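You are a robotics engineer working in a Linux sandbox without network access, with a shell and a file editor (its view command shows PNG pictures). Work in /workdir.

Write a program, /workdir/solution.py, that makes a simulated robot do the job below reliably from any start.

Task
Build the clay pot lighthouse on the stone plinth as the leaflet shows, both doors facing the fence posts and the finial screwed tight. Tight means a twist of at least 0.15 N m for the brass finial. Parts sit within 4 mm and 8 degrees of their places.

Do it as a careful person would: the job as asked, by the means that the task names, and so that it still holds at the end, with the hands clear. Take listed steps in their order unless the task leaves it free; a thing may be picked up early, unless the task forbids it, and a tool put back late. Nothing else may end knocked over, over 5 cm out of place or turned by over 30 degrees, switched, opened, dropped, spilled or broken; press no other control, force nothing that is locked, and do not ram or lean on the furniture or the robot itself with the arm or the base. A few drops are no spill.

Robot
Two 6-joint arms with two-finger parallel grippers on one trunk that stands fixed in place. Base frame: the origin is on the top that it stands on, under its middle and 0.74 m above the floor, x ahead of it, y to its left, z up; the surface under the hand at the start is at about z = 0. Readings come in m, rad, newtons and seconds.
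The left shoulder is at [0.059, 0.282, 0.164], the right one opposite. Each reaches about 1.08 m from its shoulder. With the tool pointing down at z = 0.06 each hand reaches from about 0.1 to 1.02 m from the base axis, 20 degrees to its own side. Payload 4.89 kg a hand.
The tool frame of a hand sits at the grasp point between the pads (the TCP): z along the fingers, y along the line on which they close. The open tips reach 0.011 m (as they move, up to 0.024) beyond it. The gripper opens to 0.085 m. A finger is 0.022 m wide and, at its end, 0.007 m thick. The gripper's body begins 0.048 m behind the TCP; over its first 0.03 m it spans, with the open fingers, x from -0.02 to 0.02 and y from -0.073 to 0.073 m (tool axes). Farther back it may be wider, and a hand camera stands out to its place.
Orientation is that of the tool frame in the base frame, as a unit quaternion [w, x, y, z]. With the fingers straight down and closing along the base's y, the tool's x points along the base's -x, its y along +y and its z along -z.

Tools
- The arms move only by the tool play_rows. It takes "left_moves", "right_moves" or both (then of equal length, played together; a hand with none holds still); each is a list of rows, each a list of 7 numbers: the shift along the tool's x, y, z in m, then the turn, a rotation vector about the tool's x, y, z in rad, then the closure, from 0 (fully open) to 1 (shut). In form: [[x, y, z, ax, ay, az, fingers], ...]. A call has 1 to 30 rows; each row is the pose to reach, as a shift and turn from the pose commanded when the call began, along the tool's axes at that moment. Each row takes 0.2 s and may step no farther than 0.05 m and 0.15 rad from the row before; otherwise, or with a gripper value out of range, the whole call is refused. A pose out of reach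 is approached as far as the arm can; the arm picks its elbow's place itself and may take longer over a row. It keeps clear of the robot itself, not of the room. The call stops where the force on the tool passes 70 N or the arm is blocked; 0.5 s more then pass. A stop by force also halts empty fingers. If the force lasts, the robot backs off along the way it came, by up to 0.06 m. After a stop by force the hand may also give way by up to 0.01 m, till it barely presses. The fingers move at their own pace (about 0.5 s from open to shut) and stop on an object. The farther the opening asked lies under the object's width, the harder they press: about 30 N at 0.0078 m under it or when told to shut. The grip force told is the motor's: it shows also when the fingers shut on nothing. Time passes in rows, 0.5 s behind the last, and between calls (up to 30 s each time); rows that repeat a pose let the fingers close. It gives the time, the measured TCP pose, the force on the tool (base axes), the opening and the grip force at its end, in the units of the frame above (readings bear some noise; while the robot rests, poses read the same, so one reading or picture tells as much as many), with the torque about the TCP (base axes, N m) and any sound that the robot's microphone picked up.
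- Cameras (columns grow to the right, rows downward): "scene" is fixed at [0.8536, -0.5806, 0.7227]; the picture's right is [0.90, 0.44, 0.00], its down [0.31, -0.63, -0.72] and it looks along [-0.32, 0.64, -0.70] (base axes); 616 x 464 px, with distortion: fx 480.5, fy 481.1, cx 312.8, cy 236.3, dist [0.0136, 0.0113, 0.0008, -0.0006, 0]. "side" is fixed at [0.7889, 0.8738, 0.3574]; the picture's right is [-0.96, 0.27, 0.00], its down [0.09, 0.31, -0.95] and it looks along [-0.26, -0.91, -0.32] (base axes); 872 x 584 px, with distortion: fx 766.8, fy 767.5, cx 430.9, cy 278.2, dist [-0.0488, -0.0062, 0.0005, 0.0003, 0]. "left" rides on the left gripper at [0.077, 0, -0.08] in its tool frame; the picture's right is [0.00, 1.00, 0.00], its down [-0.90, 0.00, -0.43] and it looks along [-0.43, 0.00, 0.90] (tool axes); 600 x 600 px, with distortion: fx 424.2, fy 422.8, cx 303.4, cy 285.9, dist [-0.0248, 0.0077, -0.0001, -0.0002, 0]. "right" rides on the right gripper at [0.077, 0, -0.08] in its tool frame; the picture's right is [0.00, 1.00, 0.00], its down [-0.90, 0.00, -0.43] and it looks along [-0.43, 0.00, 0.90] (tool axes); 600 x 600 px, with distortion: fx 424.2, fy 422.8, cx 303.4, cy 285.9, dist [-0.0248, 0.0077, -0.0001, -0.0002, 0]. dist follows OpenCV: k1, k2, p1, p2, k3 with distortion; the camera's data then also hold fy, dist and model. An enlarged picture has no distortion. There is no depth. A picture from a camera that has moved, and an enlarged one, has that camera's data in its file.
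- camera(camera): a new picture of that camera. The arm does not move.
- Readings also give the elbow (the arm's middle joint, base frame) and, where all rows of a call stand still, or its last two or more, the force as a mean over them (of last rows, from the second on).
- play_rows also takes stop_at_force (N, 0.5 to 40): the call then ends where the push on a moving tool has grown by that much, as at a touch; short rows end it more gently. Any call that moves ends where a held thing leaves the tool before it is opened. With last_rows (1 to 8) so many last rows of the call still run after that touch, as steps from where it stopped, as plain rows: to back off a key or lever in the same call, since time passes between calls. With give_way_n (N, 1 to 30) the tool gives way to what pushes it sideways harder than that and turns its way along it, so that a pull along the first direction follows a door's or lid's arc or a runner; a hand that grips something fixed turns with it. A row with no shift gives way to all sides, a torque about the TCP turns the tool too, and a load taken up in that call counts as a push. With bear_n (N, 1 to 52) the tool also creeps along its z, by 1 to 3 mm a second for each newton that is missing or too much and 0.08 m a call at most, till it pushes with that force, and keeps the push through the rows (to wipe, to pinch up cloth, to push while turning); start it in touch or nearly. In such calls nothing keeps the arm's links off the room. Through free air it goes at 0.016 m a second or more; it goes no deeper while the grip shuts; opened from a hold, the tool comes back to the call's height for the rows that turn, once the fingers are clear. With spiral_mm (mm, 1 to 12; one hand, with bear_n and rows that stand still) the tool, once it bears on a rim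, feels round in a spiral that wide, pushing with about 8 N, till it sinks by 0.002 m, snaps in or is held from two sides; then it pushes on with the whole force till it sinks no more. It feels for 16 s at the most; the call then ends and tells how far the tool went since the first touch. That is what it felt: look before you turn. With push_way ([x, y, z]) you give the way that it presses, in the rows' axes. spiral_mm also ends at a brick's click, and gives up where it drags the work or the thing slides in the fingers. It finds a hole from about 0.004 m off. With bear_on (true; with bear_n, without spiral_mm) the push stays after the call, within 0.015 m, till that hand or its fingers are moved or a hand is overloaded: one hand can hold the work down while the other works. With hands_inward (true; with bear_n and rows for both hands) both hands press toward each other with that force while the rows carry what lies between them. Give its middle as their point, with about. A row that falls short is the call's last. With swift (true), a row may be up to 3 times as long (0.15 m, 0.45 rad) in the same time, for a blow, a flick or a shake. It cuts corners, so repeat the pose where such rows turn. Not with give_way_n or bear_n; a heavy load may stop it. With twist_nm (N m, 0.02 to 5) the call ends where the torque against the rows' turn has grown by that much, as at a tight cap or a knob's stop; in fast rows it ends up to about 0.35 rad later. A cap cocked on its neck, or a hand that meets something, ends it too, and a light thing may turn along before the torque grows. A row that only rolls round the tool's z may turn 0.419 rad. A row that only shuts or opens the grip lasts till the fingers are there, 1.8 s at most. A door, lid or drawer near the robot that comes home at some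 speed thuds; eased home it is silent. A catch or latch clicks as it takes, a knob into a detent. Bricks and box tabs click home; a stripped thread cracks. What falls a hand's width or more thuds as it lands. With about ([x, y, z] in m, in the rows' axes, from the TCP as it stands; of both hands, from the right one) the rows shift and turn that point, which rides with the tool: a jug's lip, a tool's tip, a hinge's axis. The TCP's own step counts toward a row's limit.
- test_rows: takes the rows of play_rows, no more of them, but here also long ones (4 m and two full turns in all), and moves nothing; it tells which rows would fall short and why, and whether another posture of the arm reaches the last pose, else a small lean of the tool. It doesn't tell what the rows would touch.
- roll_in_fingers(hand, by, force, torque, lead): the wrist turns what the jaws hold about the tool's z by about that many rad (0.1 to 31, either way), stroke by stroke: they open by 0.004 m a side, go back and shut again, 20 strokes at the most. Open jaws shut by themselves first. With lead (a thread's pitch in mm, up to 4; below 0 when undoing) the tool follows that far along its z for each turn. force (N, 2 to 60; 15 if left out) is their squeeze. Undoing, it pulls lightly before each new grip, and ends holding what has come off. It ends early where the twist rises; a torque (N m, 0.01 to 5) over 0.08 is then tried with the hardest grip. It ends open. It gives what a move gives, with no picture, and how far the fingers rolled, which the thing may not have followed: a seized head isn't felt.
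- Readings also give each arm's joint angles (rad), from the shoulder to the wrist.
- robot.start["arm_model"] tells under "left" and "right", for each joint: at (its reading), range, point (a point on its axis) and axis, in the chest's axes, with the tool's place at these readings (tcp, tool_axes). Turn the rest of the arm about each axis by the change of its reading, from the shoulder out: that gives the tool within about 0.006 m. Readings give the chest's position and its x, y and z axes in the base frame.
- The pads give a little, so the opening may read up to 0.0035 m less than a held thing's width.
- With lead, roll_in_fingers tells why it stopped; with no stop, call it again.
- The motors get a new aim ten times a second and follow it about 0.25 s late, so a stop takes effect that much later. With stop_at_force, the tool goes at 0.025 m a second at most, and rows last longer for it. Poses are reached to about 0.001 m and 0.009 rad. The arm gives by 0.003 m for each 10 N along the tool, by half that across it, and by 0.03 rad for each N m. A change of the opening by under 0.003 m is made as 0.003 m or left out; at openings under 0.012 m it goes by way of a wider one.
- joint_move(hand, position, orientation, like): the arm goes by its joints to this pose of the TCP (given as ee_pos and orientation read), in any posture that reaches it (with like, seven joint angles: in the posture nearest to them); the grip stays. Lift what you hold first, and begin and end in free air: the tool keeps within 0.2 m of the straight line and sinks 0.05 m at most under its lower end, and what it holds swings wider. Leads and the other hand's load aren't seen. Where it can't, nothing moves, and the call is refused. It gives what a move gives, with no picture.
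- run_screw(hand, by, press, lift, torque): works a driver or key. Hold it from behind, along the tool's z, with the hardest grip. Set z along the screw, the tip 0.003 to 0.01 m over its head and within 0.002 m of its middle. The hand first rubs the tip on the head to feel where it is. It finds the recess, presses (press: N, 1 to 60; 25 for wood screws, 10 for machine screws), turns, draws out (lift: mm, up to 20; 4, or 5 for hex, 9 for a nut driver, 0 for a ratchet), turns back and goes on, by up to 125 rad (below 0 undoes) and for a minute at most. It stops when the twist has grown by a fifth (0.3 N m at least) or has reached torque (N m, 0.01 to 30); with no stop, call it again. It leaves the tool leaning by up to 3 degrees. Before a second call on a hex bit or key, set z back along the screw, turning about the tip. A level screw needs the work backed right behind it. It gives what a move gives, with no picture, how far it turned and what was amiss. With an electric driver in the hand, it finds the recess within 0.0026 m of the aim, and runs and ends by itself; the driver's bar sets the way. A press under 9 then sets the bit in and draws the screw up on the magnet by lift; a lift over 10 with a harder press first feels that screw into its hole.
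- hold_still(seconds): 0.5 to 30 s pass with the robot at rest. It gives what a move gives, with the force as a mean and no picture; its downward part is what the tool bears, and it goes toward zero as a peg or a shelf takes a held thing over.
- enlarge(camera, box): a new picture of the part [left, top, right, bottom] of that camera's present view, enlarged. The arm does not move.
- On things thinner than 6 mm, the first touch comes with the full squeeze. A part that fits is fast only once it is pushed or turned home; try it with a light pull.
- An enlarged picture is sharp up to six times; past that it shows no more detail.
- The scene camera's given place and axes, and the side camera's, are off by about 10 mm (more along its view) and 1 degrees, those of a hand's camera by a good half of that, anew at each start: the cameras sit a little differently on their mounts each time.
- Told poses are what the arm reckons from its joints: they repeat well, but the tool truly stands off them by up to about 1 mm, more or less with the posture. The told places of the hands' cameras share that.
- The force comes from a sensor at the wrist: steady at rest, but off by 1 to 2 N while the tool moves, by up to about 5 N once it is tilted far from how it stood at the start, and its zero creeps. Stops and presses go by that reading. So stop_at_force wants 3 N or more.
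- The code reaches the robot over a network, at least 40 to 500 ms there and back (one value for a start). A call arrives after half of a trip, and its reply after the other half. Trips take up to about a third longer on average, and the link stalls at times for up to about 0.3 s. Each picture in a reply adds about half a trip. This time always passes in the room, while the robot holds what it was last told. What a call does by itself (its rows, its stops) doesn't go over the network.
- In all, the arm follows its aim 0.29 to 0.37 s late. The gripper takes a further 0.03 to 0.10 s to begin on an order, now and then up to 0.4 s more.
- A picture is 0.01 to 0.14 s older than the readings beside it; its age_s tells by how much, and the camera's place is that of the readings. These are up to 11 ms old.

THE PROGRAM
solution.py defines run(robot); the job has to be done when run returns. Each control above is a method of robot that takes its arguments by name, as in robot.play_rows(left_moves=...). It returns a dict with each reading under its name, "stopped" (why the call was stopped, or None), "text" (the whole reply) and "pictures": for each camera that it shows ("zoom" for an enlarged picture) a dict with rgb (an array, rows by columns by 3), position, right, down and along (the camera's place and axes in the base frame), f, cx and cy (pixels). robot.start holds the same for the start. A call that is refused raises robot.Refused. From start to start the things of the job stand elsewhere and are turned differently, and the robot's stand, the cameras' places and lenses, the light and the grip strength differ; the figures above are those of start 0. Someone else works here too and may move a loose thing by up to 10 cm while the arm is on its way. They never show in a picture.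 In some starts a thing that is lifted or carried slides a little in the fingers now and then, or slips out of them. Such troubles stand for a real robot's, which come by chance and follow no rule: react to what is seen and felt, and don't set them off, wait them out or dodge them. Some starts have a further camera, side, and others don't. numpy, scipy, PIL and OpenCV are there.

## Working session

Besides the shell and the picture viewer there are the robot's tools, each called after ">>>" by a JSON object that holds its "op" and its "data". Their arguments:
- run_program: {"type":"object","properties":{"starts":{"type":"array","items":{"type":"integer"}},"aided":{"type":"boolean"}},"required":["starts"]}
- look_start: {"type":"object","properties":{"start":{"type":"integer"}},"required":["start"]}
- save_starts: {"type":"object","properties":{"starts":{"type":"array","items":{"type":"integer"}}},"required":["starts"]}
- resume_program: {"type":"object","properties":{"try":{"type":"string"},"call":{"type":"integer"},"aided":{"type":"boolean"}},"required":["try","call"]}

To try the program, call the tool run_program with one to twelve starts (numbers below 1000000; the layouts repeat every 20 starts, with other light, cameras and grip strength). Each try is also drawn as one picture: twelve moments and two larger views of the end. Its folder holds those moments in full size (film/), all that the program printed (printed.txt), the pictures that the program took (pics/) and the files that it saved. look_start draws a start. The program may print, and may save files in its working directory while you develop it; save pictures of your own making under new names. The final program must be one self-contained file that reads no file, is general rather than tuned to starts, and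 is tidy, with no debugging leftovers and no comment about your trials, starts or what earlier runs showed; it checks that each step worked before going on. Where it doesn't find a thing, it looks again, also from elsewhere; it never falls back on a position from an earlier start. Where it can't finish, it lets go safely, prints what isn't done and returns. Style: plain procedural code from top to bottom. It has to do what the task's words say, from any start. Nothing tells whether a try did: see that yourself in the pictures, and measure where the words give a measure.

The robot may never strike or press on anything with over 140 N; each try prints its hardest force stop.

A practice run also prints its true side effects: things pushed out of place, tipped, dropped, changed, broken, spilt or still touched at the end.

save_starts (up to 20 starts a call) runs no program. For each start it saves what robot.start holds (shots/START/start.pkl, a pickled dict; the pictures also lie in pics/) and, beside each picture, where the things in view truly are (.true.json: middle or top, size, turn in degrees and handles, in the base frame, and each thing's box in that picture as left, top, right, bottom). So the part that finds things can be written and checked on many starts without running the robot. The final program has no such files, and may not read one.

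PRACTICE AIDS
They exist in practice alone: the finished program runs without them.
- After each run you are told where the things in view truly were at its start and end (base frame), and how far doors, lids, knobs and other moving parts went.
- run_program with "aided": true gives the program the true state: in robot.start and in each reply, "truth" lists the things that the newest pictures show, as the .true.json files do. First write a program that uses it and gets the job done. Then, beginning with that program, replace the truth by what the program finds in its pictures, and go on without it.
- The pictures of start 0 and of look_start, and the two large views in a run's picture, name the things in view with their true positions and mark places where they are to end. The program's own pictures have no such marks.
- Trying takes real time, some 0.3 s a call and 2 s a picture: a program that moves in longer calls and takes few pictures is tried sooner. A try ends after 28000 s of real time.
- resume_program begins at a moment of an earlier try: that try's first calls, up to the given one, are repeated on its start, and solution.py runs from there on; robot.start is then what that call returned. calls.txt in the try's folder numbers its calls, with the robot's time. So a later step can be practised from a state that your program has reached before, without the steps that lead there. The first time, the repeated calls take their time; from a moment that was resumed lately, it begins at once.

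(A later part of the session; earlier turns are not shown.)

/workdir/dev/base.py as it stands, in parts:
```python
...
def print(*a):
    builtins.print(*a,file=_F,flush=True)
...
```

>>> {"op": "resume_program", "data": {"try": "030_start116", "call": 322}}

```text
start 116: the program ran to its end; ended at 684 s after 12 calls; force stops 0; side effects: lh finial is still touched; picture: runs/031_start116/film.png
truly, at the start (base frame, m): stone plinth middle [0.473, 0.005, 0.112], turned 79.0 degrees; white tower pot middle [0.34, -0.326, 0.038], turned -78.0 degrees; cane spacer middle [0.668, -0.112, 0.018], turned -40.0 degrees; red tower pot middle [0.658, -0.316, 0.033], turned 37.0 degrees; cane spacer middle [0.515, -0.198, 0.027], turned 60.0 degrees; small tower pot middle [0.614, -0.205, 0.035], turned -84.0 degrees; gallery saucer middle [0.637, 0.139, 0.013], turned -61.0 degrees; lantern bead middle [0.494, 0.264, 0.022], turned 87.0 degrees; lantern roof middle [0.46, 0.433, 0.008], turned -76.0 degrees; cottage pot middle [0.494, -0.374, 0.027], turned -14.0 degrees; cottage roof middle [0.285, 0.3, 0.012], turned -150.0 degrees; fence post middle [0.649, -0.006, 0.022], turned 178.0 degrees; fence post middle [0.345, 0.283, 0.022], turned -93.0 degrees; fence post middle [0.554, 0.22, 0.031], turned -147.0 degrees; fence post middle [0.681, 0.316, 0.022], turned -13.0 degrees; brass finial middle [0.498, 0.324, 0.021], turned 87.0 degrees
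truly, at the end (base frame, m): stone plinth middle [0.473, 0.006, 0.112], turned 80.0 degrees; white tower pot middle [0.455, 0.05, 0.055], turned 79.0 degrees; cane spacer middle [0.456, 0.05, 0.106], turned -25.0 degrees; red tower pot middle [0.455, 0.051, 0.101], turned 41.0 degrees; cane spacer middle [0.455, 0.05, 0.147], turned 58.0 degrees; small tower pot middle [0.454, 0.05, 0.144], turned -82.0 degrees; gallery saucer middle [0.455, 0.05, 0.176], turned -64.0 degrees; lantern bead middle [0.455, 0.05, 0.187], turned 67.0 degrees; lantern roof middle [0.455, 0.05, 0.208], turned -82.0 degrees; cottage pot middle [0.494, -0.374, 0.027], turned -14.0 degrees; cottage roof middle [0.285, 0.3, 0.012], turned -150.0 degrees; fence post middle [0.649, -0.006, 0.022], turned 178.0 degrees; fence post middle [0.345, 0.283, 0.022], turned -93.0 degrees; fence post middle [0.554, 0.22, 0.031], turned -147.0 degrees; fence post middle [0.681, 0.316, 0.022], turned -13.0 degrees; brass finial middle [0.455, 0.05, 0.228], turned 105.0 degrees
[0.4557, 0.0499, 0.2505] [0.2705, -0.2893, 0.5605] 0.0236 0.0851
20 | None | time: 584.1 / left_ee_pos: [0.4553, 0.05, 0.2468] / left_orientation: [-0.005, 0.999, 0.038, 0.003] / left_contact_force: [0.5, 0.1, -0.1] / left_mean force: [0.55, 0.14, 0.02] / left_wrist_torque: [-0.01, 0.06, 0.0] / left_width: 0.0369 / left_grasp_force: 0.0 / left_joint a [0.4553, 0.05, 0.2468] [0.5, 0.1, -0.1] [-0.01, 0.06, 0.0]
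13 | None | time: 642.7 / left_ee_pos: [0.4563, 0.0499, 0.2433] / left_orientation: [0.003, 0.175, 0.985, 0.005] / left_contact_force: [0.3, 0.1, -0.3] / left_mean force: [0.24, 0.0, -0.31] / left_wrist_torque: [-0.02, 0.04, 0.0] / left_width: 0.0355 / left_grasp_force: 0.0 / left_joint  [0.4563, 0.0499, 0.2433] [0.3, 0.1, -0.3] [-0.02, 0.04, 0.0]
8 | the twist at the wrist rose to the torque asked for | time: 669.4 / left_ee_pos: [0.455, 0.0506, 0.2428] / left_orientation: [0.0, 0.683, 0.731, 0.007] / left_contact_force: [0.4, 0.4, -0.4] / left_mean force: [0.39, 0.29, -0.63] / left_wrist_torque: [-0.06, 0.06, -0.02] / left_width: 0.0355 / left_grasp_force: 0.0 / left_joint  [0.455, 0.0506, 0.2428] [0.4, 0.4, -0.4] [-0.06, 0.06, -0.02]
grip 0.0232 23.3 [-0.03, 0.02, 0.01]
0 None [-0.03, 0.1, 0.07] [0.6, -0.1, -0.6]
1 None [-0.01, 0.09, 0.08] [0.5, 0.0, -0.2]
2 None [-0.01, 0.1, 0.08] [0.3, 0.2, -0.3]
3 None [0.02, 0.07, 0.07] [0.1, 0.0, -0.3]
4 None [-0.06, 0.06, 0.08] [0.6, 0.2, -0.2]
5 None [-0.1, 0.03, 0.08] [0.3, 0.5, -0.6]
6 None [-0.09, -0.01, 0.08] [0.6, 0.4, -0.8]
7 None [-0.03, 0.11, 0.1] [0.8, 0.3, -0.5]
```

```bash
cd /workdir && cat > solution.py <<'E'
import numpy as np
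PITCH = 1.25
def run(robot):
    hand = "left"
    def truth():
        t = robot.camera(camera=hand)["truth"]
        t = t if isinstance(t, list) else t.get("things", t)
        out = [x for x in t if "finial" in str(x.get("name", ""))]
        return {k: v for k, v in out[0].items() if k not in ("box", "name", "size")} if out else str(t)[:400]
    print(truth())
    for by in (20, 13, 8, 6, 6, 6, 6, 6):
        r = robot.roll_in_fingers(hand=hand, by=by, lead=PITCH, torque=0.25)
        print(by, "|", r["stopped"], "|", r["text"][-200:].replace("\n", " / "), r[hand + "_ee_pos"], truth())
        if "torque asked" in str(r["stopped"]):
            break
    row = lambda a, c: [0, 0, 0, 0, 0, a, c]
    r = robot.play_rows(**{hand + "_moves": [row(0, 1)] * 6})
    print("grip", r[hand + "_width"], r[hand + "_grasp_force"], r[hand + "_wrist_torque"], truth())
    for k in range(14):
        r = robot.play_rows(**{hand + "_moves": [row(0.1, 1)] * 3})
        print(k, r["stopped"], r[hand + "_wrist_torque"], r[hand + "_width"], truth())
    for k in range(10):
        r = robot.play_rows(**{hand + "_moves": [row(-0.05, 1)] * 3})
        print("back", k, r["stopped"], r[hand + "_wrist_torque"], r[hand + "_width"], truth())
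E
```

```text
(no output)
```

>>> {"op": "resume_program", "data": {"try": "030_start116", "call": 322, "aided": true}}

```text
start 116: the program ran to its end; ended at 734 s after 57 calls; force stops 0; side effects: lh finial is still touched; picture: runs/032_start116/film.png
truly, at the start (base frame, m): stone plinth middle [0.473, 0.005, 0.112], turned 79.0 degrees; white tower pot middle [0.34, -0.326, 0.038], turned -78.0 degrees; cane spacer middle [0.668, -0.112, 0.018], turned -40.0 degrees; red tower pot middle [0.658, -0.316, 0.033], turned 37.0 degrees; cane spacer middle [0.515, -0.198, 0.027], turned 60.0 degrees; small tower pot middle [0.614, -0.205, 0.035], turned -84.0 degrees; gallery saucer middle [0.637, 0.139, 0.013], turned -61.0 degrees; lantern bead middle [0.494, 0.264, 0.022], turned 87.0 degrees; lantern roof middle [0.46, 0.433, 0.008], turned -76.0 degrees; cottage pot middle [0.494, -0.374, 0.027], turned -14.0 degrees; cottage roof middle [0.285, 0.3, 0.012], turned -150.0 degrees; fence post middle [0.649, -0.006, 0.022], turned 178.0 degrees; fence post middle [0.345, 0.283, 0.022], turned -93.0 degrees; fence post middle [0.554, 0.22, 0.031], turned -147.0 degrees; fence post middle [0.681, 0.316, 0.022], turned -13.0 degrees; brass finial middle [0.498, 0.324, 0.021], turned 87.0 degrees
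truly, at the end (base frame, m): stone plinth middle [0.473, 0.007, 0.112], turned 80.0 degrees; white tower pot middle [0.454, 0.051, 0.055], turned 79.0 degrees; red tower pot middle [0.455, 0.052, 0.101], turned 42.0 degrees; small tower pot middle [0.454, 0.051, 0.144], turned -80.0 degrees; gallery saucer middle [0.454, 0.05, 0.176], turned -61.0 degrees; lantern bead middle [0.454, 0.051, 0.187], turned 70.0 degrees; lantern roof middle [0.454, 0.05, 0.208], turned -79.0 degrees; cottage pot middle [0.494, -0.374, 0.027], turned -14.0 degrees; cottage roof middle [0.285, 0.3, 0.012], turned -150.0 degrees; fence post middle [0.649, -0.006, 0.022], turned 178.0 degrees; fence post middle [0.345, 0.283, 0.022], turned -93.0 degrees; fence post middle [0.554, 0.22, 0.031], turned -147.0 degrees; fence post middle [0.681, 0.316, 0.022], turned -13.0 degrees; brass finial middle [0.455, 0.051, 0.228], turned 130.0 degrees; lighthouse leaflet middle [0.226, -0.019, 0.133], turned 88.0 degrees; lighthouse trim board middle [0.514, 0.258, 0.005], turned 87.0 degrees
one [-0.03, 0.04, 0.1] 0.0232 {'centre': [0.455, 0.051, 0.228], 'yaw': 129.0, 'tilt': 0, 'foot_top_z': [0.216, 0.24]}
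5 None [-0.01, 0.05, 0.11] 0.0236 {'centre': [0.455, 0.051, 0.228], 'yaw': 128.0, 'tilt': 0, 'foot_top_z': [0.216, 0.24]}
6 None [-0.02, 0.06, 0.12] 0.0239 {'centre': [0.455, 0.051, 0.228], 'yaw': 127.0, 'tilt': 0, 'foot_top_z': [0.216, 0.24]}
7 None [0.01, 0.09, 0.1] 0.0239 {'centre': [0.455, 0.051, 0.228], 'yaw': 127.0, 'tilt': 0, 'foot_top_z': [0.216, 0.24]}
8 None [-0.09, -0.09, 0.05] 0.0236 {'centre': [0.455, 0.051, 0.228], 'yaw': 127.0, 'tilt': 0, 'foot_top_z': [0.216, 0.24]}
9 None [-0.07, -0.03, 0.02] 0.0232 {'centre': [0.455, 0.051, 0.228], 'yaw': 127.0, 'tilt': 0, 'foot_top_z': [0.216, 0.24]}
10 None [-0.09, -0.07, 0.11] 0.0232 {'centre': [0.455, 0.051, 0.228], 'yaw': 127.0, 'tilt': 0, 'foot_top_z': [0.216, 0.24]}
11 None [-0.04, -0.05, 0.12] 0.0236 {'centre': [0.455, 0.051, 0.228], 'yaw': 126.0, 'tilt': 0, 'foot_top_z': [0.216, 0.24]}
12 None [0.03, 0.1, 0.13] 0.0239 {'centre': [0.455, 0.051, 0.228], 'yaw': 126.0, 'tilt': 0, 'foot_top_z': [0.216, 0.24]}
13 None [-0.14, -0.01, 0.1] 0.0239 {'centre': [0.455, 0.051, 0.228], 'yaw': 125.0, 'tilt': 0, 'foot_top_z': [0.216, 0.24]}
back 0 None [-0.06, -0.01, -0.07] 0.0239 {'centre': [0.455, 0.051, 0.228], 'yaw': 126.0, 'tilt': 0, 'foot_top_z': [0.216, 0.24]}
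back 1 None [-0.08, 0.07, -0.06] 0.0239 {'centre': [0.455, 0.051, 0.228], 'yaw': 126.0, 'tilt': 0, 'foot_top_z': [0.216, 0.24]}
back 2 None [-0.11, 0.06, -0.04] 0.0239 {'centre': [0.455, 0.051, 0.228], 'yaw': 127.0, 'tilt': 0, 'foot_top_z': [0.216, 0.24]}
back 3 None [-0.05, 0.04, -0.04] 0.0236 {'centre': [0.455, 0.051, 0.228], 'yaw': 127.0, 'tilt': 0, 'foot_top_z': [0.216, 0.24]}
back 4 None [-0.09, 0.05, -0.04] 0.0236 {'centre': [0.455, 0.051, 0.228], 'yaw': 127.0, 'tilt': 0, 'foot_top_z': [0.216, 0.24]}
back 5 None [-0.12, 0.08, 0.02] 0.0236 {'centre': [0.455, 0.051, 0.228], 'yaw': 127.0, 'tilt': 0, 'foot_top_z': [0.216, 0.24]}
back 6 None [-0.01, 0.06, -0.03] 0.0232 {'centre': [0.455, 0.051, 0.228], 'yaw': 127.0, 'tilt': 0, 'foot_top_z': [0.216, 0.24]}
back 7 None [-0.05, 0.1, -0.06] 0.0232 {'centre': [0.455, 0.051, 0.228], 'yaw': 128.0, 'tilt': 0, 'foot_top_z': [0.216, 0.24]}
back 8 None [-0.02, 0.03, -0.07] 0.0236 {'centre': [0.455, 0.051, 0.228], 'yaw': 129.0, 'tilt': 0, 'foot_top_z': [0.216, 0.24]}
back 9 None [-0.08, -0.09, -0.06] 0.0236 {'centre': [0.455, 0.051, 0.228], 'yaw': 130.0, 'tilt': 0, 'foot_top_z': [0.216, 0.24]}
```

```bash
cd /workdir && cut -c1-520 runs/032_start116/printed.txt | head -16; ls runs | head -40; grep -l "roll_in" runs/*/trace.txt | wc -l; grep -h -i "roll\|twist" runs/028_*/trace.txt | cut -c1-250 | head -60
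```

```text
{'centre': [0.456, 0.049, 0.235], 'yaw': 88.0, 'tilt': 1, 'foot_top_z': [0.223, 0.248]}
20 | None | 1, 0.853, 1.573, -1.014] / right_elbow: [-0.127, -0.41, 0.5459] / chest position: [0.0001, 0.0001, 0.1641] / chest axes: [[1.0, 0.0, 0.0], [0.0, 1.0, 0.0], [0.0, 0.0, 1.0]] / fingers rolled: 17.279 / strokes: 7 [0.4555, 0.0502, 0.2472] {'centre': [0.456, 0.05, 0.231], 'yaw': 171.0, 'tilt': 0, 'foot_top_z': [0.219, 0.243]}
13 | None | 1, 0.853, 1.573, -1.014] / right_elbow: [-0.127, -0.41, 0.5459] / chest position: [0.0001, 0.0001, 0.1641] / chest axes: [[1.0, 0.0, 0.0], [0.0, 1.0, 0.0], [0.0, 0.0, 1.0]] / fingers rolled: 13.003 / strokes: 6 [0.4555, 0.0504, 0.244] {'centre': [0.455, 0.05, 0.228], 'yaw': 147.0, 'tilt': 0, 'foot_top_z': [0.216, 0.24]}
8 | the twist at the wrist rose to the torque asked for | ] / chest position: [0.0001, 0.0001, 0.1641] / chest axes: [[1.0, 0.0, 0.0], [0.0, 1.0, 0.0], [0.0, 0.0, 1.0]] / fingers rolled: 6.667 / strokes: 7 / stopped: the twist at the wrist rose to the torque asked for [0.4544, 0.0516, 0.2424] {'centre': [0.455, 0.051, 0.228], 'yaw': 130.0, 'tilt': 0, 'foot_top_z': [0.216, 0.24]}
grip 0.0236 22.5 [0.06, 0.05, 0.04] {'centre': [0.455, 0.051, 0.228], 'yaw': 130.0, 'tilt': 0, 'foot_top_z': [0.216, 0.24]}
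0 None [0.07, -0.01, 0.09] 0.0236 {'centre': [0.455, 0.051, 0.228], 'yaw': 129.0, 'tilt': 0, 'foot_top_z': [0.216, 0.24]}
1 None [-0.05, 0.09, 0.08] 0.0239 {'centre': [0.455, 0.051, 0.228], 'yaw': 129.0, 'tilt': 0, 'foot_top_z': [0.216, 0.24]}
2 None [-0.06, 0.06, 0.06] 0.0239 {'centre': [0.455, 0.051, 0.228], 'yaw': 129.0, 'tilt': 0, 'foot_top_z': [0.216, 0.24]}
3 None [-0.03, 0.06, 0.02] 0.0236 {'centre': [0.455, 0.051, 0.228], 'yaw': 129.0, 'tilt': 0, 'foot_top_z': [0.216, 0.24]}
4 None [-0.03, 0.04, 0.1] 0.0232 {'centre': [0.455, 0.051, 0.228], 'yaw': 129.0, 'tilt': 0, 'foot_top_z': [0.216, 0.24]}
5 None [-0.01, 0.05, 0.11] 0.0236 {'centre': [0.455, 0.051, 0.228], 'yaw': 128.0, 'tilt': 0, 'foot_top_z': [0.216, 0.24]}
6 None [-0.02, 0.06, 0.12] 0.0239 {'centre': [0.455, 0.051, 0.228], 'yaw': 127.0, 'tilt': 0, 'foot_top_z': [0.216, 0.24]}
7 None [0.01, 0.09, 0.1] 0.0239 {'centre': [0.455, 0.051, 0.228], 'yaw': 127.0, 'tilt': 0, 'foot_top_z': [0.216, 0.24]}
8 None [-0.09, -0.09, 0.05] 0.0236 {'centre': [0.455, 0.051, 0.228], 'yaw': 127.0, 'tilt': 0, 'foot_top_z': [0.216, 0.24]}
9 None [-0.07, -0.03, 0.02] 0.0232 {'centre': [0.455, 0.051, 0.228], 'yaw': 127.0, 'tilt': 0, 'foot_top_z': [0.216, 0.24]}
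10 None [-0.09, -0.07, 0.11] 0.0232 {'centre': [0.455, 0.051, 0.228], 'yaw': 127.0, 'tilt': 0, 'foot_top_z': [0.216, 0.24]}
002_start5
003_start4
004_start0
005_start0
005_start10
005_start16
005_start4
006_start2
006_start7
006_start9
007_start2
008_start1
008_start10
008_start12
008_start13
008_start14
008_start15
008_start17
008_start19
008_start6
008_start7
008_start8
008_start9
009_start0
009_start10
009_start2
010_start0
010_start10
010_start2
010_start7
011_start0
012_start0
013_start0
014_start0
015_start1
015_start10
015_start19
015_start3
015_start4
015_start6
0
  46  103.2 plan white pot cost 2.6 right tilt 68 roll 345 yaw 0 [ 425.4 -326.9    9.1] [447.4  28.9  22. ]
  76  154.3 plan spacer cost 3.0 right tilt 65 roll 315 yaw 30 [ 647.4 -182.6    8.9] [447.8  28.9  88. ]
 109  210.9 plan red pot cost 2.4 right tilt 60 roll 180 yaw 165 [ 638.7 -332.4    8.1] [447.9  28.7  73.6]
 137  255.9 plan spacer cost 2.6 right tilt 40 roll 330 yaw 15 [682.4 -40.1  -0. ] [448.   29.1 128.6]
 169  304.9 plan small pot cost 1.9 right tilt 60 roll 60 yaw 285 [ 642.4 -127.7    6.5] [447.7  28.9 118.2]
 186  344.5 plan small pot cost 2.0 right tilt 40 roll 330 yaw 15 [629.6 -52.9   0.4] [447.7  28.9 118.2]
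 221  406.0 plan saucer cost 3.7 left tilt -20 roll 135 yaw 105 [464.9 150.1   9.3] [447.6  28.7 169.2]
 248  446.4 plan bead cost 3.9 left tilt 0 roll 60 yaw 15 [480.  254.8   9. ] [447.4  29.4 173.9]
 274  485.7 plan lantern roof cost 2.0 left tilt 0 roll 345 yaw -345 [664.6 401.1   0.1] [447.2  29.1 199.9]
 299  521.4 plan finial cost 2.2 left tilt 0 roll 330 yaw 15 [479.9 314.7   9.1] [447.1  29.1 215.9]
 320  669.1 STOP the twist at the wrist rose to the torque asked for
 320  669.1 screw the twist at the wrist rose to the torque asked for 10.681 1.6 0.25
 326  673.5 plan cottage pot cost 2.4 right tilt 0 roll 135 yaw 0 [ 566.1 -211.2    9.1] [430.6 -64.   22. ]
 355  722.2 plan cottage roof cost 2.3 right tilt 0 roll 120 yaw 15 [650.   38.4   0.2] [430.2 -64.   64. ]
 379  755.1 plan post cost 1.9 right tilt 0 roll 135 yaw 15 [579.1 191.7   9. ] [508.3 -95.7  10. ]
 403  791.2 plan post cost 2.2 right tilt -20 roll 105 yaw 15 [635.7 113.2   0.1] [515.5 -45.9  10. ]
 428  824.5 plan post cost 2.8 left tilt -20 roll 240 yaw -15 [540.  275.8   9.1] [522.7   3.2  10. ]
 453  863.4 plan post cost 2.3 left tilt -20 roll 240 yaw 15 [514.1 456.4   0. ] [530.4  53.5  10. ]
  44   85.0 plan white pot cost 3.5 right tilt 60 roll 300 yaw 0 [ 295.9 -309.8    0. ] [425.1  55.4  22. ]
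  73  144.4 plan spacer cost 2.8 right tilt 60 roll 330 yaw 15 [ 609.1 -168.4    9. ] [425.1  54.6  88. ]
 101  186.4 plan red pot cost 2.2 right tilt 68 roll 330 yaw 15 [ 608.1 -333.9    9. ] [425.3  54.9  73.6]
 129  229.3 plan spacer cost 2.4 right tilt 60 roll 330 yaw 15 [ 560.9 -170.9    9. ] [425.6  54.8 128.6]
 156  266.8 plan small pot cost 1.9 right tilt 60 roll 315 yaw 30 [606.  -20.5   0.3] [425.5  55.2 118.2]
 182  303.1 plan saucer cost 3.0 left tilt 0 roll 15 yaw 0 [466.7 421.9   0.1] [425.4  55.1 169.2]
 209  343.5 plan bead cost 4.6 left tilt 0 roll 60 yaw -30 [480.2 255.1   9. ] [425.3  55.2 173.9]
 234  376.8 plan lantern roof cost 2.0 left tilt 0 roll 330 yaw 0 [616.6 400.3   0.1] [425.4  55.7 199.9]
 259  410.4 plan finial cost 2.2 left tilt 0 roll 0 yaw 0 [480.1 315.    9. ] [425.4  55.3 215.9]
 280  551.8 STOP the twist at the wrist rose to the torque asked for
 280  551.8 screw the twist at the wrist rose to the torque asked for 10.699 -0.2 0.25
 286  555.9 plan cottage pot cost 2.5 right tilt 0 roll 135 yaw 0 [ 449.5 -154.7    9.1] [414.9 -38.4  22. ]
 313  599.7 plan cottage roof cost 2.4 right tilt 0 roll 15 yaw 15 [609.4  80.9   0.2] [414. -38.  64.]
 338  635.0 plan post cost 1.7 right tilt 0 roll 75 yaw 60 [670.1  67.6   0.2] [494.7 -64.6  10. ]
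 362  668.1 plan post cost 1.7 right tilt 0 roll 90 yaw 0 [678.2 102.5   0.1] [498.  -14.5  10. ]
 386  699.2 plan post cost 2.7 left tilt -20 roll 240 yaw -15 [616.4 214.8   9.1] [502.1  35.5  10. ]
 412  737.2 plan post cost 2.2 left tilt -20 roll 255 yaw 0 [665.1 274.    0.1] [506.5  85.4  10. ]
  44   85.3 plan white pot cost 4.7 right tilt 60 roll 285 yaw 0 [ 445.9 -425.8    0. ] [443.   23.5  22. ]
  78  171.9 plan spacer cost 3.0 right tilt 60 roll 345 yaw 0 [ 381.6 -155.3    9.1] [444.8  22.9  88. ]
  95  206.6 plan spacer cost 2.9 right tilt 65 roll 315 yaw 15 [ 395.3 -300.9    8.9] [444.8  22.9  88. ]
 124  251.5 plan red pot cost 2.5 right tilt 68 roll 285 yaw 45 [ 564.  -326.6    9.1] [444.5  23.4  73.6]
 157  307.7 plan spacer cost 2.3 right tilt 60 roll 345 yaw 0 [ 400.1 -182.8    9.1] [444.3  23.6 128.6]
 190  360.6 plan small pot cost 2.0 right tilt 60 roll 75 yaw 255 [ 644.7 -137.9    6.4] [444.2  23.5 118.2]
 219  405.0 plan saucer cost 2.6 left tilt 0 roll 75 yaw 0 [639.4 426.    0. ] [444.3  23.6 169.2]
 247  448.1 plan bead cost 3.7 left tilt 0 roll 300 yaw 15 [479.4 255.    9.1] [442.4  23.4 173.9]
 273  484.5 plan lantern roof cost 2.0 left tilt 0 roll 270 yaw 0 [452.6 178.1   9.1] [443.   23.9 199.9]
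 298  516.5 plan finial cost 2.2 left tilt 0 roll 330 yaw 0 [479.5 314.8   9. ] [442.9  23.8 215.9]
 318  660.8 STOP the twist at the wrist rose to the torque asked for
 318  660.8 screw the twist at the wrist rose to the torque asked for 11.17 0.7 0.25
 327  673.4 plan cottage pot cost 1.8 right tilt 40 roll 315 yaw 0 [ 662.5 -337.3    0.1] [441.6 -71.   22. ]
 353  709.8 plan cottage roof cost 2.7 left tilt 0 roll 45 yaw -15 [429.  454.1   0. ] [442.8 -71.4  64. ]
 379  749.8 plan post cost 1.9 left tilt 20 roll 0 yaw 0 [667.9 258.3   0.1] [523.4 -89.2  10. ]
 403  785.0 plan post cost 2.4 left tilt 20 roll 30 yaw 0 [510.3 390.    0. ] [522.4 -38.9  10. ]
 428  820.9 plan post cost 2.5 left tilt -20 roll 225 yaw 0 [369.4 204.1   9.1] [521.5  10.7  10. ]
 458  870.0 plan post cost 6.4 left tilt -50 roll 180 yaw 90 [638.6 149.1   5.7] [521.9  61.   10. ]
  49  105.7 plan white pot cost 2.6 right tilt 60 roll 345 yaw 0 [ 440.  -436.8    0. ] [434.5  55.9  22. ]
  79  151.7 plan spacer cost 2.7 right tilt 60 roll 315 yaw 15 [ 402.  -303.4    9. ] [435.2  55.8  88. ]
 107  192.0 plan red pot cost 2.2 right tilt 68 roll 300 yaw 30 [ 421.3 -188.7    9.1] [435.3  55.9  73.6]
 134  230.3 plan spacer cost 2.5 right tilt 40 roll 315 yaw 0 [604.9 -73.7   0.1] [435.5  55.9 128.6]
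 166  275.0 plan small pot cost 2.2 right tilt 40 roll 120 yaw 180 [ 648.3 -288.8    7.1] [434.8  55.6 118.2]
 196  317.3 plan saucer cost 2.8 left tilt 0 roll 30 yaw 0 [434.1 414.2   0.1] [434.7  55.5 169.2]
 223  355.6 plan bead cost 4.2 left tilt 0 roll 60 yaw 0 [492.  268.1   9.1] [434.5  56.  173.9]
```

```bash
cd /workdir && cat > solution.py <<'E'
import numpy as np
PITCH = 1.25
def run(robot):
    hand = "left"
    def truth():
        t = robot.camera(camera=hand)["truth"]
        t = t if isinstance(t, list) else t.get("things", t)
        return [(x["name"][-6:], x["yaw"]) for x in t if any(k in x["name"] for k in ("finial", "lantern roof", "plinth"))]
    def roll(by, torque, **k):
        r = robot.roll_in_fingers(hand=hand, by=by, torque=torque, **k)
        print(by, torque, k, "|", r["text"].split("fingers rolled")[-1].replace("\n", " / "), r[hand + "_ee_pos"][2], truth())
        return r
    roll(20, 0.25, lead=PITCH)
    roll(10, 0.05, lead=PITCH)
    for torque in (0.05, 0.08, 0.1, 0.12, 0.15, 0.15, 0.2, 0.2, 0.25, 0.25, 0.25, 0.3, 0.3):
        roll(2, torque, lead=0.01 if torque > 0.1 else PITCH)
    for torque in (0.25, 0.3, 0.35):
        roll(2, torque, lead=0.01, force=60)
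    for k in range(3):
        robot.hold_still(seconds=20)
        print(truth())
E
```

```text
(no output)
```

>>> {"op": "resume_program", "data": {"try": "030_start116", "call": 322, "aided": true}}

```text
start 116: the program ran to its end; ended at 986 s after 42 calls; force stops 0; side effects: none; picture: runs/033_start116/film.png
truly, at the start (base frame, m): stone plinth middle [0.473, 0.005, 0.112], turned 79.0 degrees; white tower pot middle [0.34, -0.326, 0.038], turned -78.0 degrees; cane spacer middle [0.668, -0.112, 0.018], turned -40.0 degrees; red tower pot middle [0.658, -0.316, 0.033], turned 37.0 degrees; cane spacer middle [0.515, -0.198, 0.027], turned 60.0 degrees; small tower pot middle [0.614, -0.205, 0.035], turned -84.0 degrees; gallery saucer middle [0.637, 0.139, 0.013], turned -61.0 degrees; lantern bead middle [0.494, 0.264, 0.022], turned 87.0 degrees; lantern roof middle [0.46, 0.433, 0.008], turned -76.0 degrees; cottage pot middle [0.494, -0.374, 0.027], turned -14.0 degrees; cottage roof middle [0.285, 0.3, 0.012], turned -150.0 degrees; fence post middle [0.649, -0.006, 0.022], turned 178.0 degrees; fence post middle [0.345, 0.283, 0.022], turned -93.0 degrees; fence post middle [0.554, 0.22, 0.031], turned -147.0 degrees; fence post middle [0.681, 0.316, 0.022], turned -13.0 degrees; brass finial middle [0.498, 0.324, 0.021], turned 87.0 degrees
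truly, at the end (base frame, m): stone plinth middle [0.472, 0.009, 0.112], turned 80.0 degrees; white tower pot middle [0.453, 0.052, 0.055], turned 80.0 degrees; red tower pot middle [0.454, 0.053, 0.101], turned 39.0 degrees; small tower pot middle [0.453, 0.052, 0.144], turned -85.0 degrees; gallery saucer middle [0.453, 0.052, 0.176], turned -66.0 degrees; lantern bead middle [0.453, 0.052, 0.187], turned 64.0 degrees; lantern roof middle [0.453, 0.052, 0.208], turned -85.0 degrees; cottage pot middle [0.494, -0.374, 0.027], turned -14.0 degrees; cottage roof middle [0.285, 0.3, 0.012], turned -150.0 degrees; fence post middle [0.649, -0.006, 0.022], turned 178.0 degrees; fence post middle [0.345, 0.283, 0.022], turned -93.0 degrees; fence post middle [0.554, 0.22, 0.031], turned -147.0 degrees; fence post middle [0.681, 0.316, 0.022], turned -13.0 degrees; brass finial middle [0.454, 0.052, 0.228], turned 94.0 degrees; lighthouse leaflet middle [0.226, -0.019, 0.133], turned 88.0 degrees; lighthouse trim board middle [0.514, 0.258, 0.005], turned 87.0 degrees
('n roof', -71.0), ('finial', -158.0)]
2 0.08 {'lead': 1.25} | : 0.716 / strokes: 3 / stopped: the twist at the wrist rose to the torque asked for 0.2445 [('plinth', 80.0), ('n roof', -72.0), ('finial', 144.0)]
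2 0.1 {'lead': 1.25} | : 0.017 / strokes: 2 / stopped: the twist at the wrist rose to the torque asked for 0.2446 [('plinth', 80.0), ('n roof', -72.0), ('finial', 138.0)]
2 0.12 {'lead': 0.01} | : 0.017 / strokes: 2 / stopped: the twist at the wrist rose to the torque asked for 0.2448 [('plinth', 80.0), ('n roof', -72.0), ('finial', 133.0)]
2 0.15 {'lead': 0.01} | : 0.017 / strokes: 2 / stopped: the twist at the wrist rose to the torque asked for 0.2449 [('plinth', 80.0), ('n roof', -72.0), ('finial', 126.0)]
2 0.15 {'lead': 0.01} | : 0.017 / strokes: 2 / stopped: the twist at the wrist rose to the torque asked for 0.2448 [('plinth', 80.0), ('n roof', -72.0), ('finial', 122.0)]
2 0.2 {'lead': 0.01} | : 0.017 / strokes: 2 / stopped: the twist at the wrist rose to the torque asked for 0.2449 [('plinth', 80.0), ('n roof', -73.0), ('finial', 113.0)]
2 0.2 {'lead': 0.01} | : 0.017 / strokes: 2 / stopped: the twist at the wrist rose to the torque asked for 0.245 [('plinth', 80.0), ('n roof', -73.0), ('finial', 109.0)]
2 0.25 {'lead': 0.01} | : 2.007 / strokes: 3 0.2449 [('plinth', 80.0), ('n roof', -76.0), ('finial', 105.0)]
2 0.25 {'lead': 0.01} | : 0.157 / strokes: 2 / stopped: the twist at the wrist rose to the torque asked for 0.2449 [('plinth', 80.0), ('n roof', -77.0), ('finial', 104.0)]
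2 0.25 {'lead': 0.01} | : 1.518 / strokes: 3 / stopped: the twist at the wrist rose to the torque asked for 0.2444 [('plinth', 80.0), ('n roof', -78.0), ('finial', 102.0)]
2 0.3 {'lead': 0.01} | : 2.007 / strokes: 2 0.2441 [('plinth', 80.0), ('n roof', -80.0), ('finial', 100.0)]
2 0.3 {'lead': 0.01} | : 2.007 / strokes: 3 0.2437 [('plinth', 80.0), ('n roof', -82.0), ('finial', 98.0)]
2 0.25 {'lead': 0.01, 'force': 60} | : 1.274 / strokes: 4 / stopped: the twist at the wrist rose to the torque asked for 0.2433 [('plinth', 80.0), ('n roof', -83.0), ('finial', 96.0)]
2 0.3 {'lead': 0.01, 'force': 60} | : 2.007 / strokes: 2 0.2429 [('plinth', 80.0), ('n roof', -85.0), ('finial', 95.0)]
2 0.35 {'lead': 0.01, 'force': 60} | : 2.007 / strokes: 3 0.2425 [('plinth', 80.0), ('n roof', -85.0), ('finial', 94.0)]
[('plinth', 80.0), ('n roof', -85.0), ('finial', 94.0)]
[('plinth', 80.0), ('n roof', -85.0), ('finial', 94.0)]
[('plinth', 80.0), ('n roof', -85.0), ('finial', 94.0)]
```

```bash
cd /workdir && cat runs/033_start116/printed.txt | cut -c1-260
```

```text
20 0.25 {'lead': 1.25} | : 17.279 / strokes: 7 0.2473 [('plinth', 80.0), ('n roof', -71.0), ('finial', 173.0)]
10 0.05 {'lead': 1.25} | : 10.001 / strokes: 5 0.2452 [('plinth', 80.0), ('n roof', -71.0), ('finial', -44.0)]
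2 0.05 {'lead': 1.25} | : 2.007 / strokes: 2 0.2447 [('plinth', 80.0), ('n roof', -71.0), ('finial', -158.0)]
2 0.08 {'lead': 1.25} | : 0.716 / strokes: 3 / stopped: the twist at the wrist rose to the torque asked for 0.2445 [('plinth', 80.0), ('n roof', -72.0), ('finial', 144.0)]
2 0.1 {'lead': 1.25} | : 0.017 / strokes: 2 / stopped: the twist at the wrist rose to the torque asked for 0.2446 [('plinth', 80.0), ('n roof', -72.0), ('finial', 138.0)]
2 0.12 {'lead': 0.01} | : 0.017 / strokes: 2 / stopped: the twist at the wrist rose to the torque asked for 0.2448 [('plinth', 80.0), ('n roof', -72.0), ('finial', 133.0)]
2 0.15 {'lead': 0.01} | : 0.017 / strokes: 2 / stopped: the twist at the wrist rose to the torque asked for 0.2449 [('plinth', 80.0), ('n roof', -72.0), ('finial', 126.0)]
2 0.15 {'lead': 0.01} | : 0.017 / strokes: 2 / stopped: the twist at the wrist rose to the torque asked for 0.2448 [('plinth', 80.0), ('n roof', -72.0), ('finial', 122.0)]
2 0.2 {'lead': 0.01} | : 0.017 / strokes: 2 / stopped: the twist at the wrist rose to the torque asked for 0.2449 [('plinth', 80.0), ('n roof', -73.0), ('finial', 113.0)]
2 0.2 {'lead': 0.01} | : 0.017 / strokes: 2 / stopped: the twist at the wrist rose to the torque asked for 0.245 [('plinth', 80.0), ('n roof', -73.0), ('finial', 109.0)]
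2 0.25 {'lead': 0.01} | : 2.007 / strokes: 3 0.2449 [('plinth', 80.0), ('n roof', -76.0), ('finial', 105.0)]
2 0.25 {'lead': 0.01} | : 0.157 / strokes: 2 / stopped: the twist at the wrist rose to the torque asked for 0.2449 [('plinth', 80.0), ('n roof', -77.0), ('finial', 104.0)]
2 0.25 {'lead': 0.01} | : 1.518 / strokes: 3 / stopped: the twist at the wrist rose to the torque asked for 0.2444 [('plinth', 80.0), ('n roof', -78.0), ('finial', 102.0)]
2 0.3 {'lead': 0.01} | : 2.007 / strokes: 2 0.2441 [('plinth', 80.0), ('n roof', -80.0), ('finial', 100.0)]
2 0.3 {'lead': 0.01} | : 2.007 / strokes: 3 0.2437 [('plinth', 80.0), ('n roof', -82.0), ('finial', 98.0)]
2 0.25 {'lead': 0.01, 'force': 60} | : 1.274 / strokes: 4 / stopped: the twist at the wrist rose to the torque asked for 0.2433 [('plinth', 80.0), ('n roof', -83.0), ('finial', 96.0)]
2 0.3 {'lead': 0.01, 'force': 60} | : 2.007 / strokes: 2 0.2429 [('plinth', 80.0), ('n roof', -85.0), ('finial', 95.0)]
2 0.35 {'lead': 0.01, 'force': 60} | : 2.007 / strokes: 3 0.2425 [('plinth', 80.0), ('n roof', -85.0), ('finial', 94.0)]
[('plinth', 80.0), ('n roof', -85.0), ('finial', 94.0)]
[('plinth', 80.0), ('n roof', -85.0), ('finial', 94.0)]
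[('plinth', 80.0), ('n roof', -85.0), ('finial', 94.0)]
```

```bash
cd /workdir && cat > solution.py <<'E'
import numpy as np
PITCH = 1.25
def run(robot):
    hand = "left"
    def truth():
        t = robot.camera(camera=hand)["truth"]
        t = t if isinstance(t, list) else t.get("things", t)
        return [x["yaw"] for x in t if "finial" in x["name"]]
    def roll(by, torque, **k):
        r = robot.roll_in_fingers(hand=hand, by=by, torque=torque, **k)
        print(by, torque, k, "|", r["text"].split("fingers rolled")[-1].replace("\n", " / "), r[hand + "_ee_pos"][2], truth())
        return r
    roll(20, 0.25, lead=PITCH)
    r = roll(11.8, 0.05, lead=PITCH)
    row = lambda a, c: [0, 0, 0, 0, 0, a, c]
    print(r[hand + "_joint angles"], r[hand + "_width"])
    c = 1 - r[hand + "_width"] / 0.085
    r = robot.play_rows(**{hand + "_moves": [row(-0.3 * k, c) for k in range(1, 7)]})
    r = robot.play_rows(**{hand + "_moves": [row(0, 1)] * 6})
    print("grip", r[hand + "_width"], r[hand + "_grasp_force"], r[hand + "_wrist_torque"], truth())
    for k in range(30):
        r = robot.play_rows(**{hand + "_moves": [row(0.035, 1), row(0.07, 1)]})
        print(k, r["stopped"], r[hand + "_wrist_torque"][2], r[hand + "_width"], truth())
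    r = robot.play_rows(**{hand + "_moves": [row(0, c)] * 4})
    for k in range(4):
        roll(1.5, 0.2)
E
```

```text
(no output)
```

>>> {"op": "resume_program", "data": {"try": "030_start116", "call": 322, "aided": true}}

```text
start 116: the program ran to its end; ended at 739 s after 76 calls; force stops 0; side effects: none; picture: runs/034_start116/film.png
truly, at the start (base frame, m): stone plinth middle [0.473, 0.005, 0.112], turned 79.0 degrees; white tower pot middle [0.34, -0.326, 0.038], turned -78.0 degrees; cane spacer middle [0.668, -0.112, 0.018], turned -40.0 degrees; red tower pot middle [0.658, -0.316, 0.033], turned 37.0 degrees; cane spacer middle [0.515, -0.198, 0.027], turned 60.0 degrees; small tower pot middle [0.614, -0.205, 0.035], turned -84.0 degrees; gallery saucer middle [0.637, 0.139, 0.013], turned -61.0 degrees; lantern bead middle [0.494, 0.264, 0.022], turned 87.0 degrees; lantern roof middle [0.46, 0.433, 0.008], turned -76.0 degrees; cottage pot middle [0.494, -0.374, 0.027], turned -14.0 degrees; cottage roof middle [0.285, 0.3, 0.012], turned -150.0 degrees; fence post middle [0.649, -0.006, 0.022], turned 178.0 degrees; fence post middle [0.345, 0.283, 0.022], turned -93.0 degrees; fence post middle [0.554, 0.22, 0.031], turned -147.0 degrees; fence post middle [0.681, 0.316, 0.022], turned -13.0 degrees; brass finial middle [0.498, 0.324, 0.021], turned 87.0 degrees
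truly, at the end (base frame, m): stone plinth middle [0.473, 0.007, 0.112], turned 80.0 degrees; white tower pot middle [0.454, 0.051, 0.055], turned 79.0 degrees; red tower pot middle [0.455, 0.052, 0.101], turned 37.0 degrees; small tower pot middle [0.454, 0.051, 0.144], turned -89.0 degrees; gallery saucer middle [0.455, 0.05, 0.176], turned -71.0 degrees; lantern bead middle [0.454, 0.051, 0.187], turned 59.0 degrees; lantern roof middle [0.455, 0.05, 0.208], turned -90.0 degrees; cottage pot middle [0.494, -0.374, 0.027], turned -14.0 degrees; cottage roof middle [0.285, 0.3, 0.012], turned -150.0 degrees; fence post middle [0.649, -0.006, 0.022], turned 178.0 degrees; fence post middle [0.345, 0.283, 0.022], turned -93.0 degrees; fence post middle [0.554, 0.22, 0.031], turned -147.0 degrees; fence post middle [0.681, 0.316, 0.022], turned -13.0 degrees; brass finial middle [0.455, 0.051, 0.228], turned 104.0 degrees; lighthouse leaflet middle [0.226, -0.019, 0.133], turned 88.0 degrees; lighthouse trim board middle [0.514, 0.258, 0.005], turned 87.0 degrees
20 0.25 {'lead': 1.25} | : 17.279 / strokes: 7 0.2473 [173.0]
11.8 0.05 {'lead': 1.25} | : 11.798 / strokes: 5 0.2446 [-146.0]
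[0.504, 0.101, 0.0, 1.731, 1.843, 1.578, -1.794] 0.0355
grip 0.0239 22.6 [-0.02, 0.01, 0.0] [-147.0]
0 None 0.01 0.0239 [-151.0]
1 None 0.01 0.0239 [-154.0]
2 None 0.03 0.0239 [-159.0]
3 None 0.03 0.0239 [-163.0]
4 None 0.02 0.0239 [-166.0]
5 None 0.02 0.0239 [-171.0]
6 None 0.03 0.0239 [-175.0]
7 None 0.02 0.0239 [-179.0]
8 None 0.05 0.0239 [177.0]
9 None 0.05 0.0239 [173.0]
10 None 0.03 0.0239 [170.0]
11 None 0.03 0.0239 [166.0]
12 None 0.03 0.0239 [162.0]
13 None -0.04 0.0239 [158.0]
14 None 0.03 0.0239 [154.0]
15 None 0.03 0.0239 [150.0]
16 None 0.05 0.0239 [146.0]
17 None 0.05 0.0239 [142.0]
18 None 0.04 0.0239 [139.0]
19 None 0.05 0.0236 [138.0]
20 None 0.01 0.0236 [138.0]
21 None 0.09 0.0232 [137.0]
22 None 0.05 0.0232 [134.0]
23 None 0.12 0.0232 [131.0]
24 None 0.06 0.0232 [127.0]
25 None 0.13 0.0232 [124.0]
26 None 0.14 0.0232 [120.0]
27 None 0.12 0.0232 [117.0]
28 None 0.14 0.0236 [113.0]
29 None 0.18 0.0236 [110.0]
1.5 0.2 {} | : 0.541 / strokes: 3 / stopped: the twist at the wrist rose to the torque asked for 0.2445 [108.0]
1.5 0.2 {} | : 0.855 / strokes: 2 / stopped: the twist at the wrist rose to the torque asked for 0.2443 [106.0]
1.5 0.2 {} | : 0.017 / strokes: 2 / stopped: the twist at the wrist rose to the torque asked for 0.2443 [105.0]
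1.5 0.2 {} | : 0.0 / strokes: 2 / stopped: the twist at the wrist rose to the torque asked for 0.2444 [104.0]
```

```bash
cd /workdir && cat runs/034_start116/printed.txt | cut -c1-200 | head -14
```

```text
20 0.25 {'lead': 1.25} | : 17.279 / strokes: 7 0.2473 [173.0]
11.8 0.05 {'lead': 1.25} | : 11.798 / strokes: 5 0.2446 [-146.0]
[0.504, 0.101, 0.0, 1.731, 1.843, 1.578, -1.794] 0.0355
grip 0.0239 22.6 [-0.02, 0.01, 0.0] [-147.0]
0 None 0.01 0.0239 [-151.0]
1 None 0.01 0.0239 [-154.0]
2 None 0.03 0.0239 [-159.0]
3 None 0.03 0.0239 [-163.0]
4 None 0.02 0.0239 [-166.0]
5 None 0.02 0.0239 [-171.0]
6 None 0.03 0.0239 [-175.0]
7 None 0.02 0.0239 [-179.0]
8 None 0.05 0.0239 [177.0]
9 None 0.05 0.0239 [173.0]
```

```bash
cd /workdir && cat > solution.py <<'E'
import numpy as np
PITCH = 1.25
def run(robot):
    hand = "left"
    def truth():
        t = robot.camera(camera=hand)["truth"]
        t = t if isinstance(t, list) else t.get("things", t)
        return [x["yaw"] for x in t if "finial" in x["name"] or "lantern roof" in x["name"]]
    def roll(by, torque, **k):
        r = robot.roll_in_fingers(hand=hand, by=by, torque=torque, **k)
        print(by, torque, k, "|", r["text"].split("fingers rolled")[-1].replace("\n", " / ").replace("the twist at the wrist rose to the ", ""), r[hand + "_ee_pos"], truth())
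        return r
    row = lambda a, c: [0, 0, 0, 0, 0, a, c]
    roll(20, 0.25, lead=PITCH)
    roll(9, 0.25, lead=PITCH)
    for cycle in range(7):
        print("cycle", cycle)
        for k in range(4):
            r = roll(4 + 0.37 * cycle, 0.25, lead=PITCH)
            if r["stopped"]:
                break
        c = 1 - r[hand + "_width"] / 0.085
        robot.play_rows(**{hand + "_moves": [row(0, 1)] * 4})
        log = []
        for k in range(9):
            r = robot.play_rows(**{hand + "_moves": [row(0.035, 1), row(0.07, 1)]})
            log.append((r[hand + "_wrist_torque"][2], round(r[hand + "_width"] * 1e4), int(truth()[-1])))
        print("   ", log)
        robot.play_rows(**{hand + "_moves": [row(0, c)] * 4})
        robot.play_rows(**{hand + "_moves": [[0, 0, r[hand + "_ee_pos"][2] - 0.2442, 0, 0, 0, c]] * 2})
        roll(-3.5, 0.6, lead=-PITCH, force=60)
E
```

```text
(no output)
```

>>> {"op": "resume_program", "data": {"try": "030_start116", "call": 322, "aided": true}}

```text
start 116: the program ran to its end; ended at 1648 s after 207 calls; force stops 0; side effects: none; picture: runs/035_start116/film.png
truly, at the start (base frame, m): stone plinth middle [0.473, 0.005, 0.112], turned 79.0 degrees; white tower pot middle [0.34, -0.326, 0.038], turned -78.0 degrees; cane spacer middle [0.668, -0.112, 0.018], turned -40.0 degrees; red tower pot middle [0.658, -0.316, 0.033], turned 37.0 degrees; cane spacer middle [0.515, -0.198, 0.027], turned 60.0 degrees; small tower pot middle [0.614, -0.205, 0.035], turned -84.0 degrees; gallery saucer middle [0.637, 0.139, 0.013], turned -61.0 degrees; lantern bead middle [0.494, 0.264, 0.022], turned 87.0 degrees; lantern roof middle [0.46, 0.433, 0.008], turned -76.0 degrees; cottage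 pot middle [0.494, -0.374, 0.027], turned -14.0 degrees; cottage roof middle [0.285, 0.3, 0.012], turned -150.0 degrees; fence post middle [0.649, -0.006, 0.022], turned 178.0 degrees; fence post middle [0.345, 0.283, 0.022], turned -93.0 degrees; fence post middle [0.554, 0.22, 0.031], turned -147.0 degrees; fence post middle [0.681, 0.316, 0.022], turned -13.0 degrees; brass finial middle [0.498, 0.324, 0.021], turned 87.0 degrees
truly, at the end (base frame, m): stone plinth middle [0.469, 0.013, 0.112], turned 80.0 degrees; white tower pot middle [0.451, 0.056, 0.055], turned 79.0 degrees; red tower pot middle [0.451, 0.057, 0.101], turned 28.0 degrees; small tower pot middle [0.45, 0.057, 0.144], turned -103.0 degrees; gallery saucer middle [0.451, 0.056, 0.176], turned -86.0 degrees; lantern bead middle [0.451, 0.057, 0.187], turned 43.0 degrees; lantern roof middle [0.451, 0.056, 0.208], turned -109.0 degrees; cottage pot middle [0.494, -0.374, 0.027], turned -14.0 degrees; cottage roof middle [0.285, 0.3, 0.012], turned -150.0 degrees; fence post middle [0.649, -0.006, 0.022], turned 178.0 degrees; fence post middle [0.345, 0.283, 0.022], turned -93.0 degrees; fence post middle [0.554, 0.22, 0.031], turned -147.0 degrees; fence post middle [0.681, 0.316, 0.022], turned -13.0 degrees; brass finial middle [0.451, 0.056, 0.228], turned 65.0 degrees; lighthouse leaflet middle [0.226, -0.019, 0.133], turned 88.0 degrees; lighthouse trim board middle [0.514, 0.258, 0.005], turned 87.0 degrees
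2, 236, 80), (0.18, 239, 79), (0.13, 239, 79), (0.08, 239, 79), (0.04, 236, 79), (0.07, 232, 79), (0.04, 232, 79), (0.04, 232, 79)]
-3.5 0.6 {'lead': -1.25, 'force': 60} | : -3.491 / strokes: 2 [0.4538, 0.0528, 0.2449] [-95.0, 82.0]
cycle 3
5.109999999999999 0.25 {'lead': 1.25} | : 5.114 / strokes: 3 [0.4533, 0.0525, 0.2441] [-96.0, 80.0]
5.109999999999999 0.25 {'lead': 1.25} | : 5.114 / strokes: 3 [0.4535, 0.0527, 0.2434] [-97.0, 79.0]
5.109999999999999 0.25 {'lead': 1.25} | : 5.114 / strokes: 4 [0.4517, 0.0531, 0.2425] [-99.0, 77.0]
5.109999999999999 0.25 {'lead': 1.25} | : 5.114 / strokes: 4 [0.4528, 0.0533, 0.2426] [-100.0, 75.0]
    [(0.18, 239, 75), (0.14, 239, 75), (0.11, 239, 75), (0.07, 236, 75), (0.01, 236, 75), (0.15, 232, 75), (0.22, 236, 74), (0.18, 236, 74), (0.18, 239, 74)]
-3.5 0.6 {'lead': -1.25, 'force': 60} | : -3.491 / strokes: 2 [0.4533, 0.055, 0.2447] [-100.0, 76.0]
cycle 4
5.48 0.25 {'lead': 1.25} | : 5.428 / strokes: 7 / stopped: it turns too hard, or the strokes slip, at about 0.24 N m [0.4531, 0.054, 0.2436] [-102.0, 73.0]
    [(0.19, 236, 73), (0.17, 239, 73), (0.13, 239, 73), (0.08, 239, 73), (0.01, 236, 73), (0.06, 232, 73), (0.17, 232, 73), (0.2, 236, 72), (0.19, 236, 72)]
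-3.5 0.6 {'lead': -1.25, 'force': 60} | : -3.491 / strokes: 2 [0.4526, 0.0541, 0.2447] [-101.0, 74.0]
cycle 5
5.85 0.25 {'lead': 1.25} | : 5.847 / strokes: 4 [0.4531, 0.0536, 0.2441] [-102.0, 73.0]
5.85 0.25 {'lead': 1.25} | : 5.847 / strokes: 7 [0.4527, 0.0543, 0.2428] [-104.0, 71.0]
5.85 0.25 {'lead': 1.25} | : 5.253 / strokes: 6 / stopped: torque asked for [0.4527, 0.0549, 0.2418] [-105.0, 69.0]
    [(0.19, 236, 68), (0.18, 239, 68), (0.14, 239, 68), (0.1, 239, 68), (0.03, 236, 68), (0.0, 236, 68), (0.15, 232, 68), (0.21, 236, 68), (0.18, 236, 68)]
-3.5 0.6 {'lead': -1.25, 'force': 60} | : -3.491 / strokes: 3 [0.4522, 0.0551, 0.2455] [-104.0, 70.0]
cycle 6
6.22 0.25 {'lead': 1.25} | : 6.213 / strokes: 7 [0.4518, 0.0546, 0.244] [-105.0, 69.0]
6.22 0.25 {'lead': 1.25} | : 6.213 / strokes: 6 [0.4518, 0.0556, 0.2431] [-106.0, 68.0]
6.22 0.25 {'lead': 1.25} | : 6.056 / strokes: 7 [0.4515, 0.0555, 0.2424] [-108.0, 66.0]
6.22 0.25 {'lead': 1.25} | : 5.568 / strokes: 8 [0.4514, 0.0565, 0.2407] [-109.0, 64.0]
    [(0.21, 236, 64), (0.18, 236, 63), (0.13, 239, 63), (0.1, 239, 63), (0.04, 236, 63), (-0.02, 236, 63), (0.11, 232, 63), (0.2, 232, 63), (0.18, 236, 63)]
-3.5 0.6 {'lead': -1.25, 'force': 60} | : -3.491 / strokes: 2 [0.4513, 0.0573, 0.2448] [-109.0, 65.0]
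```

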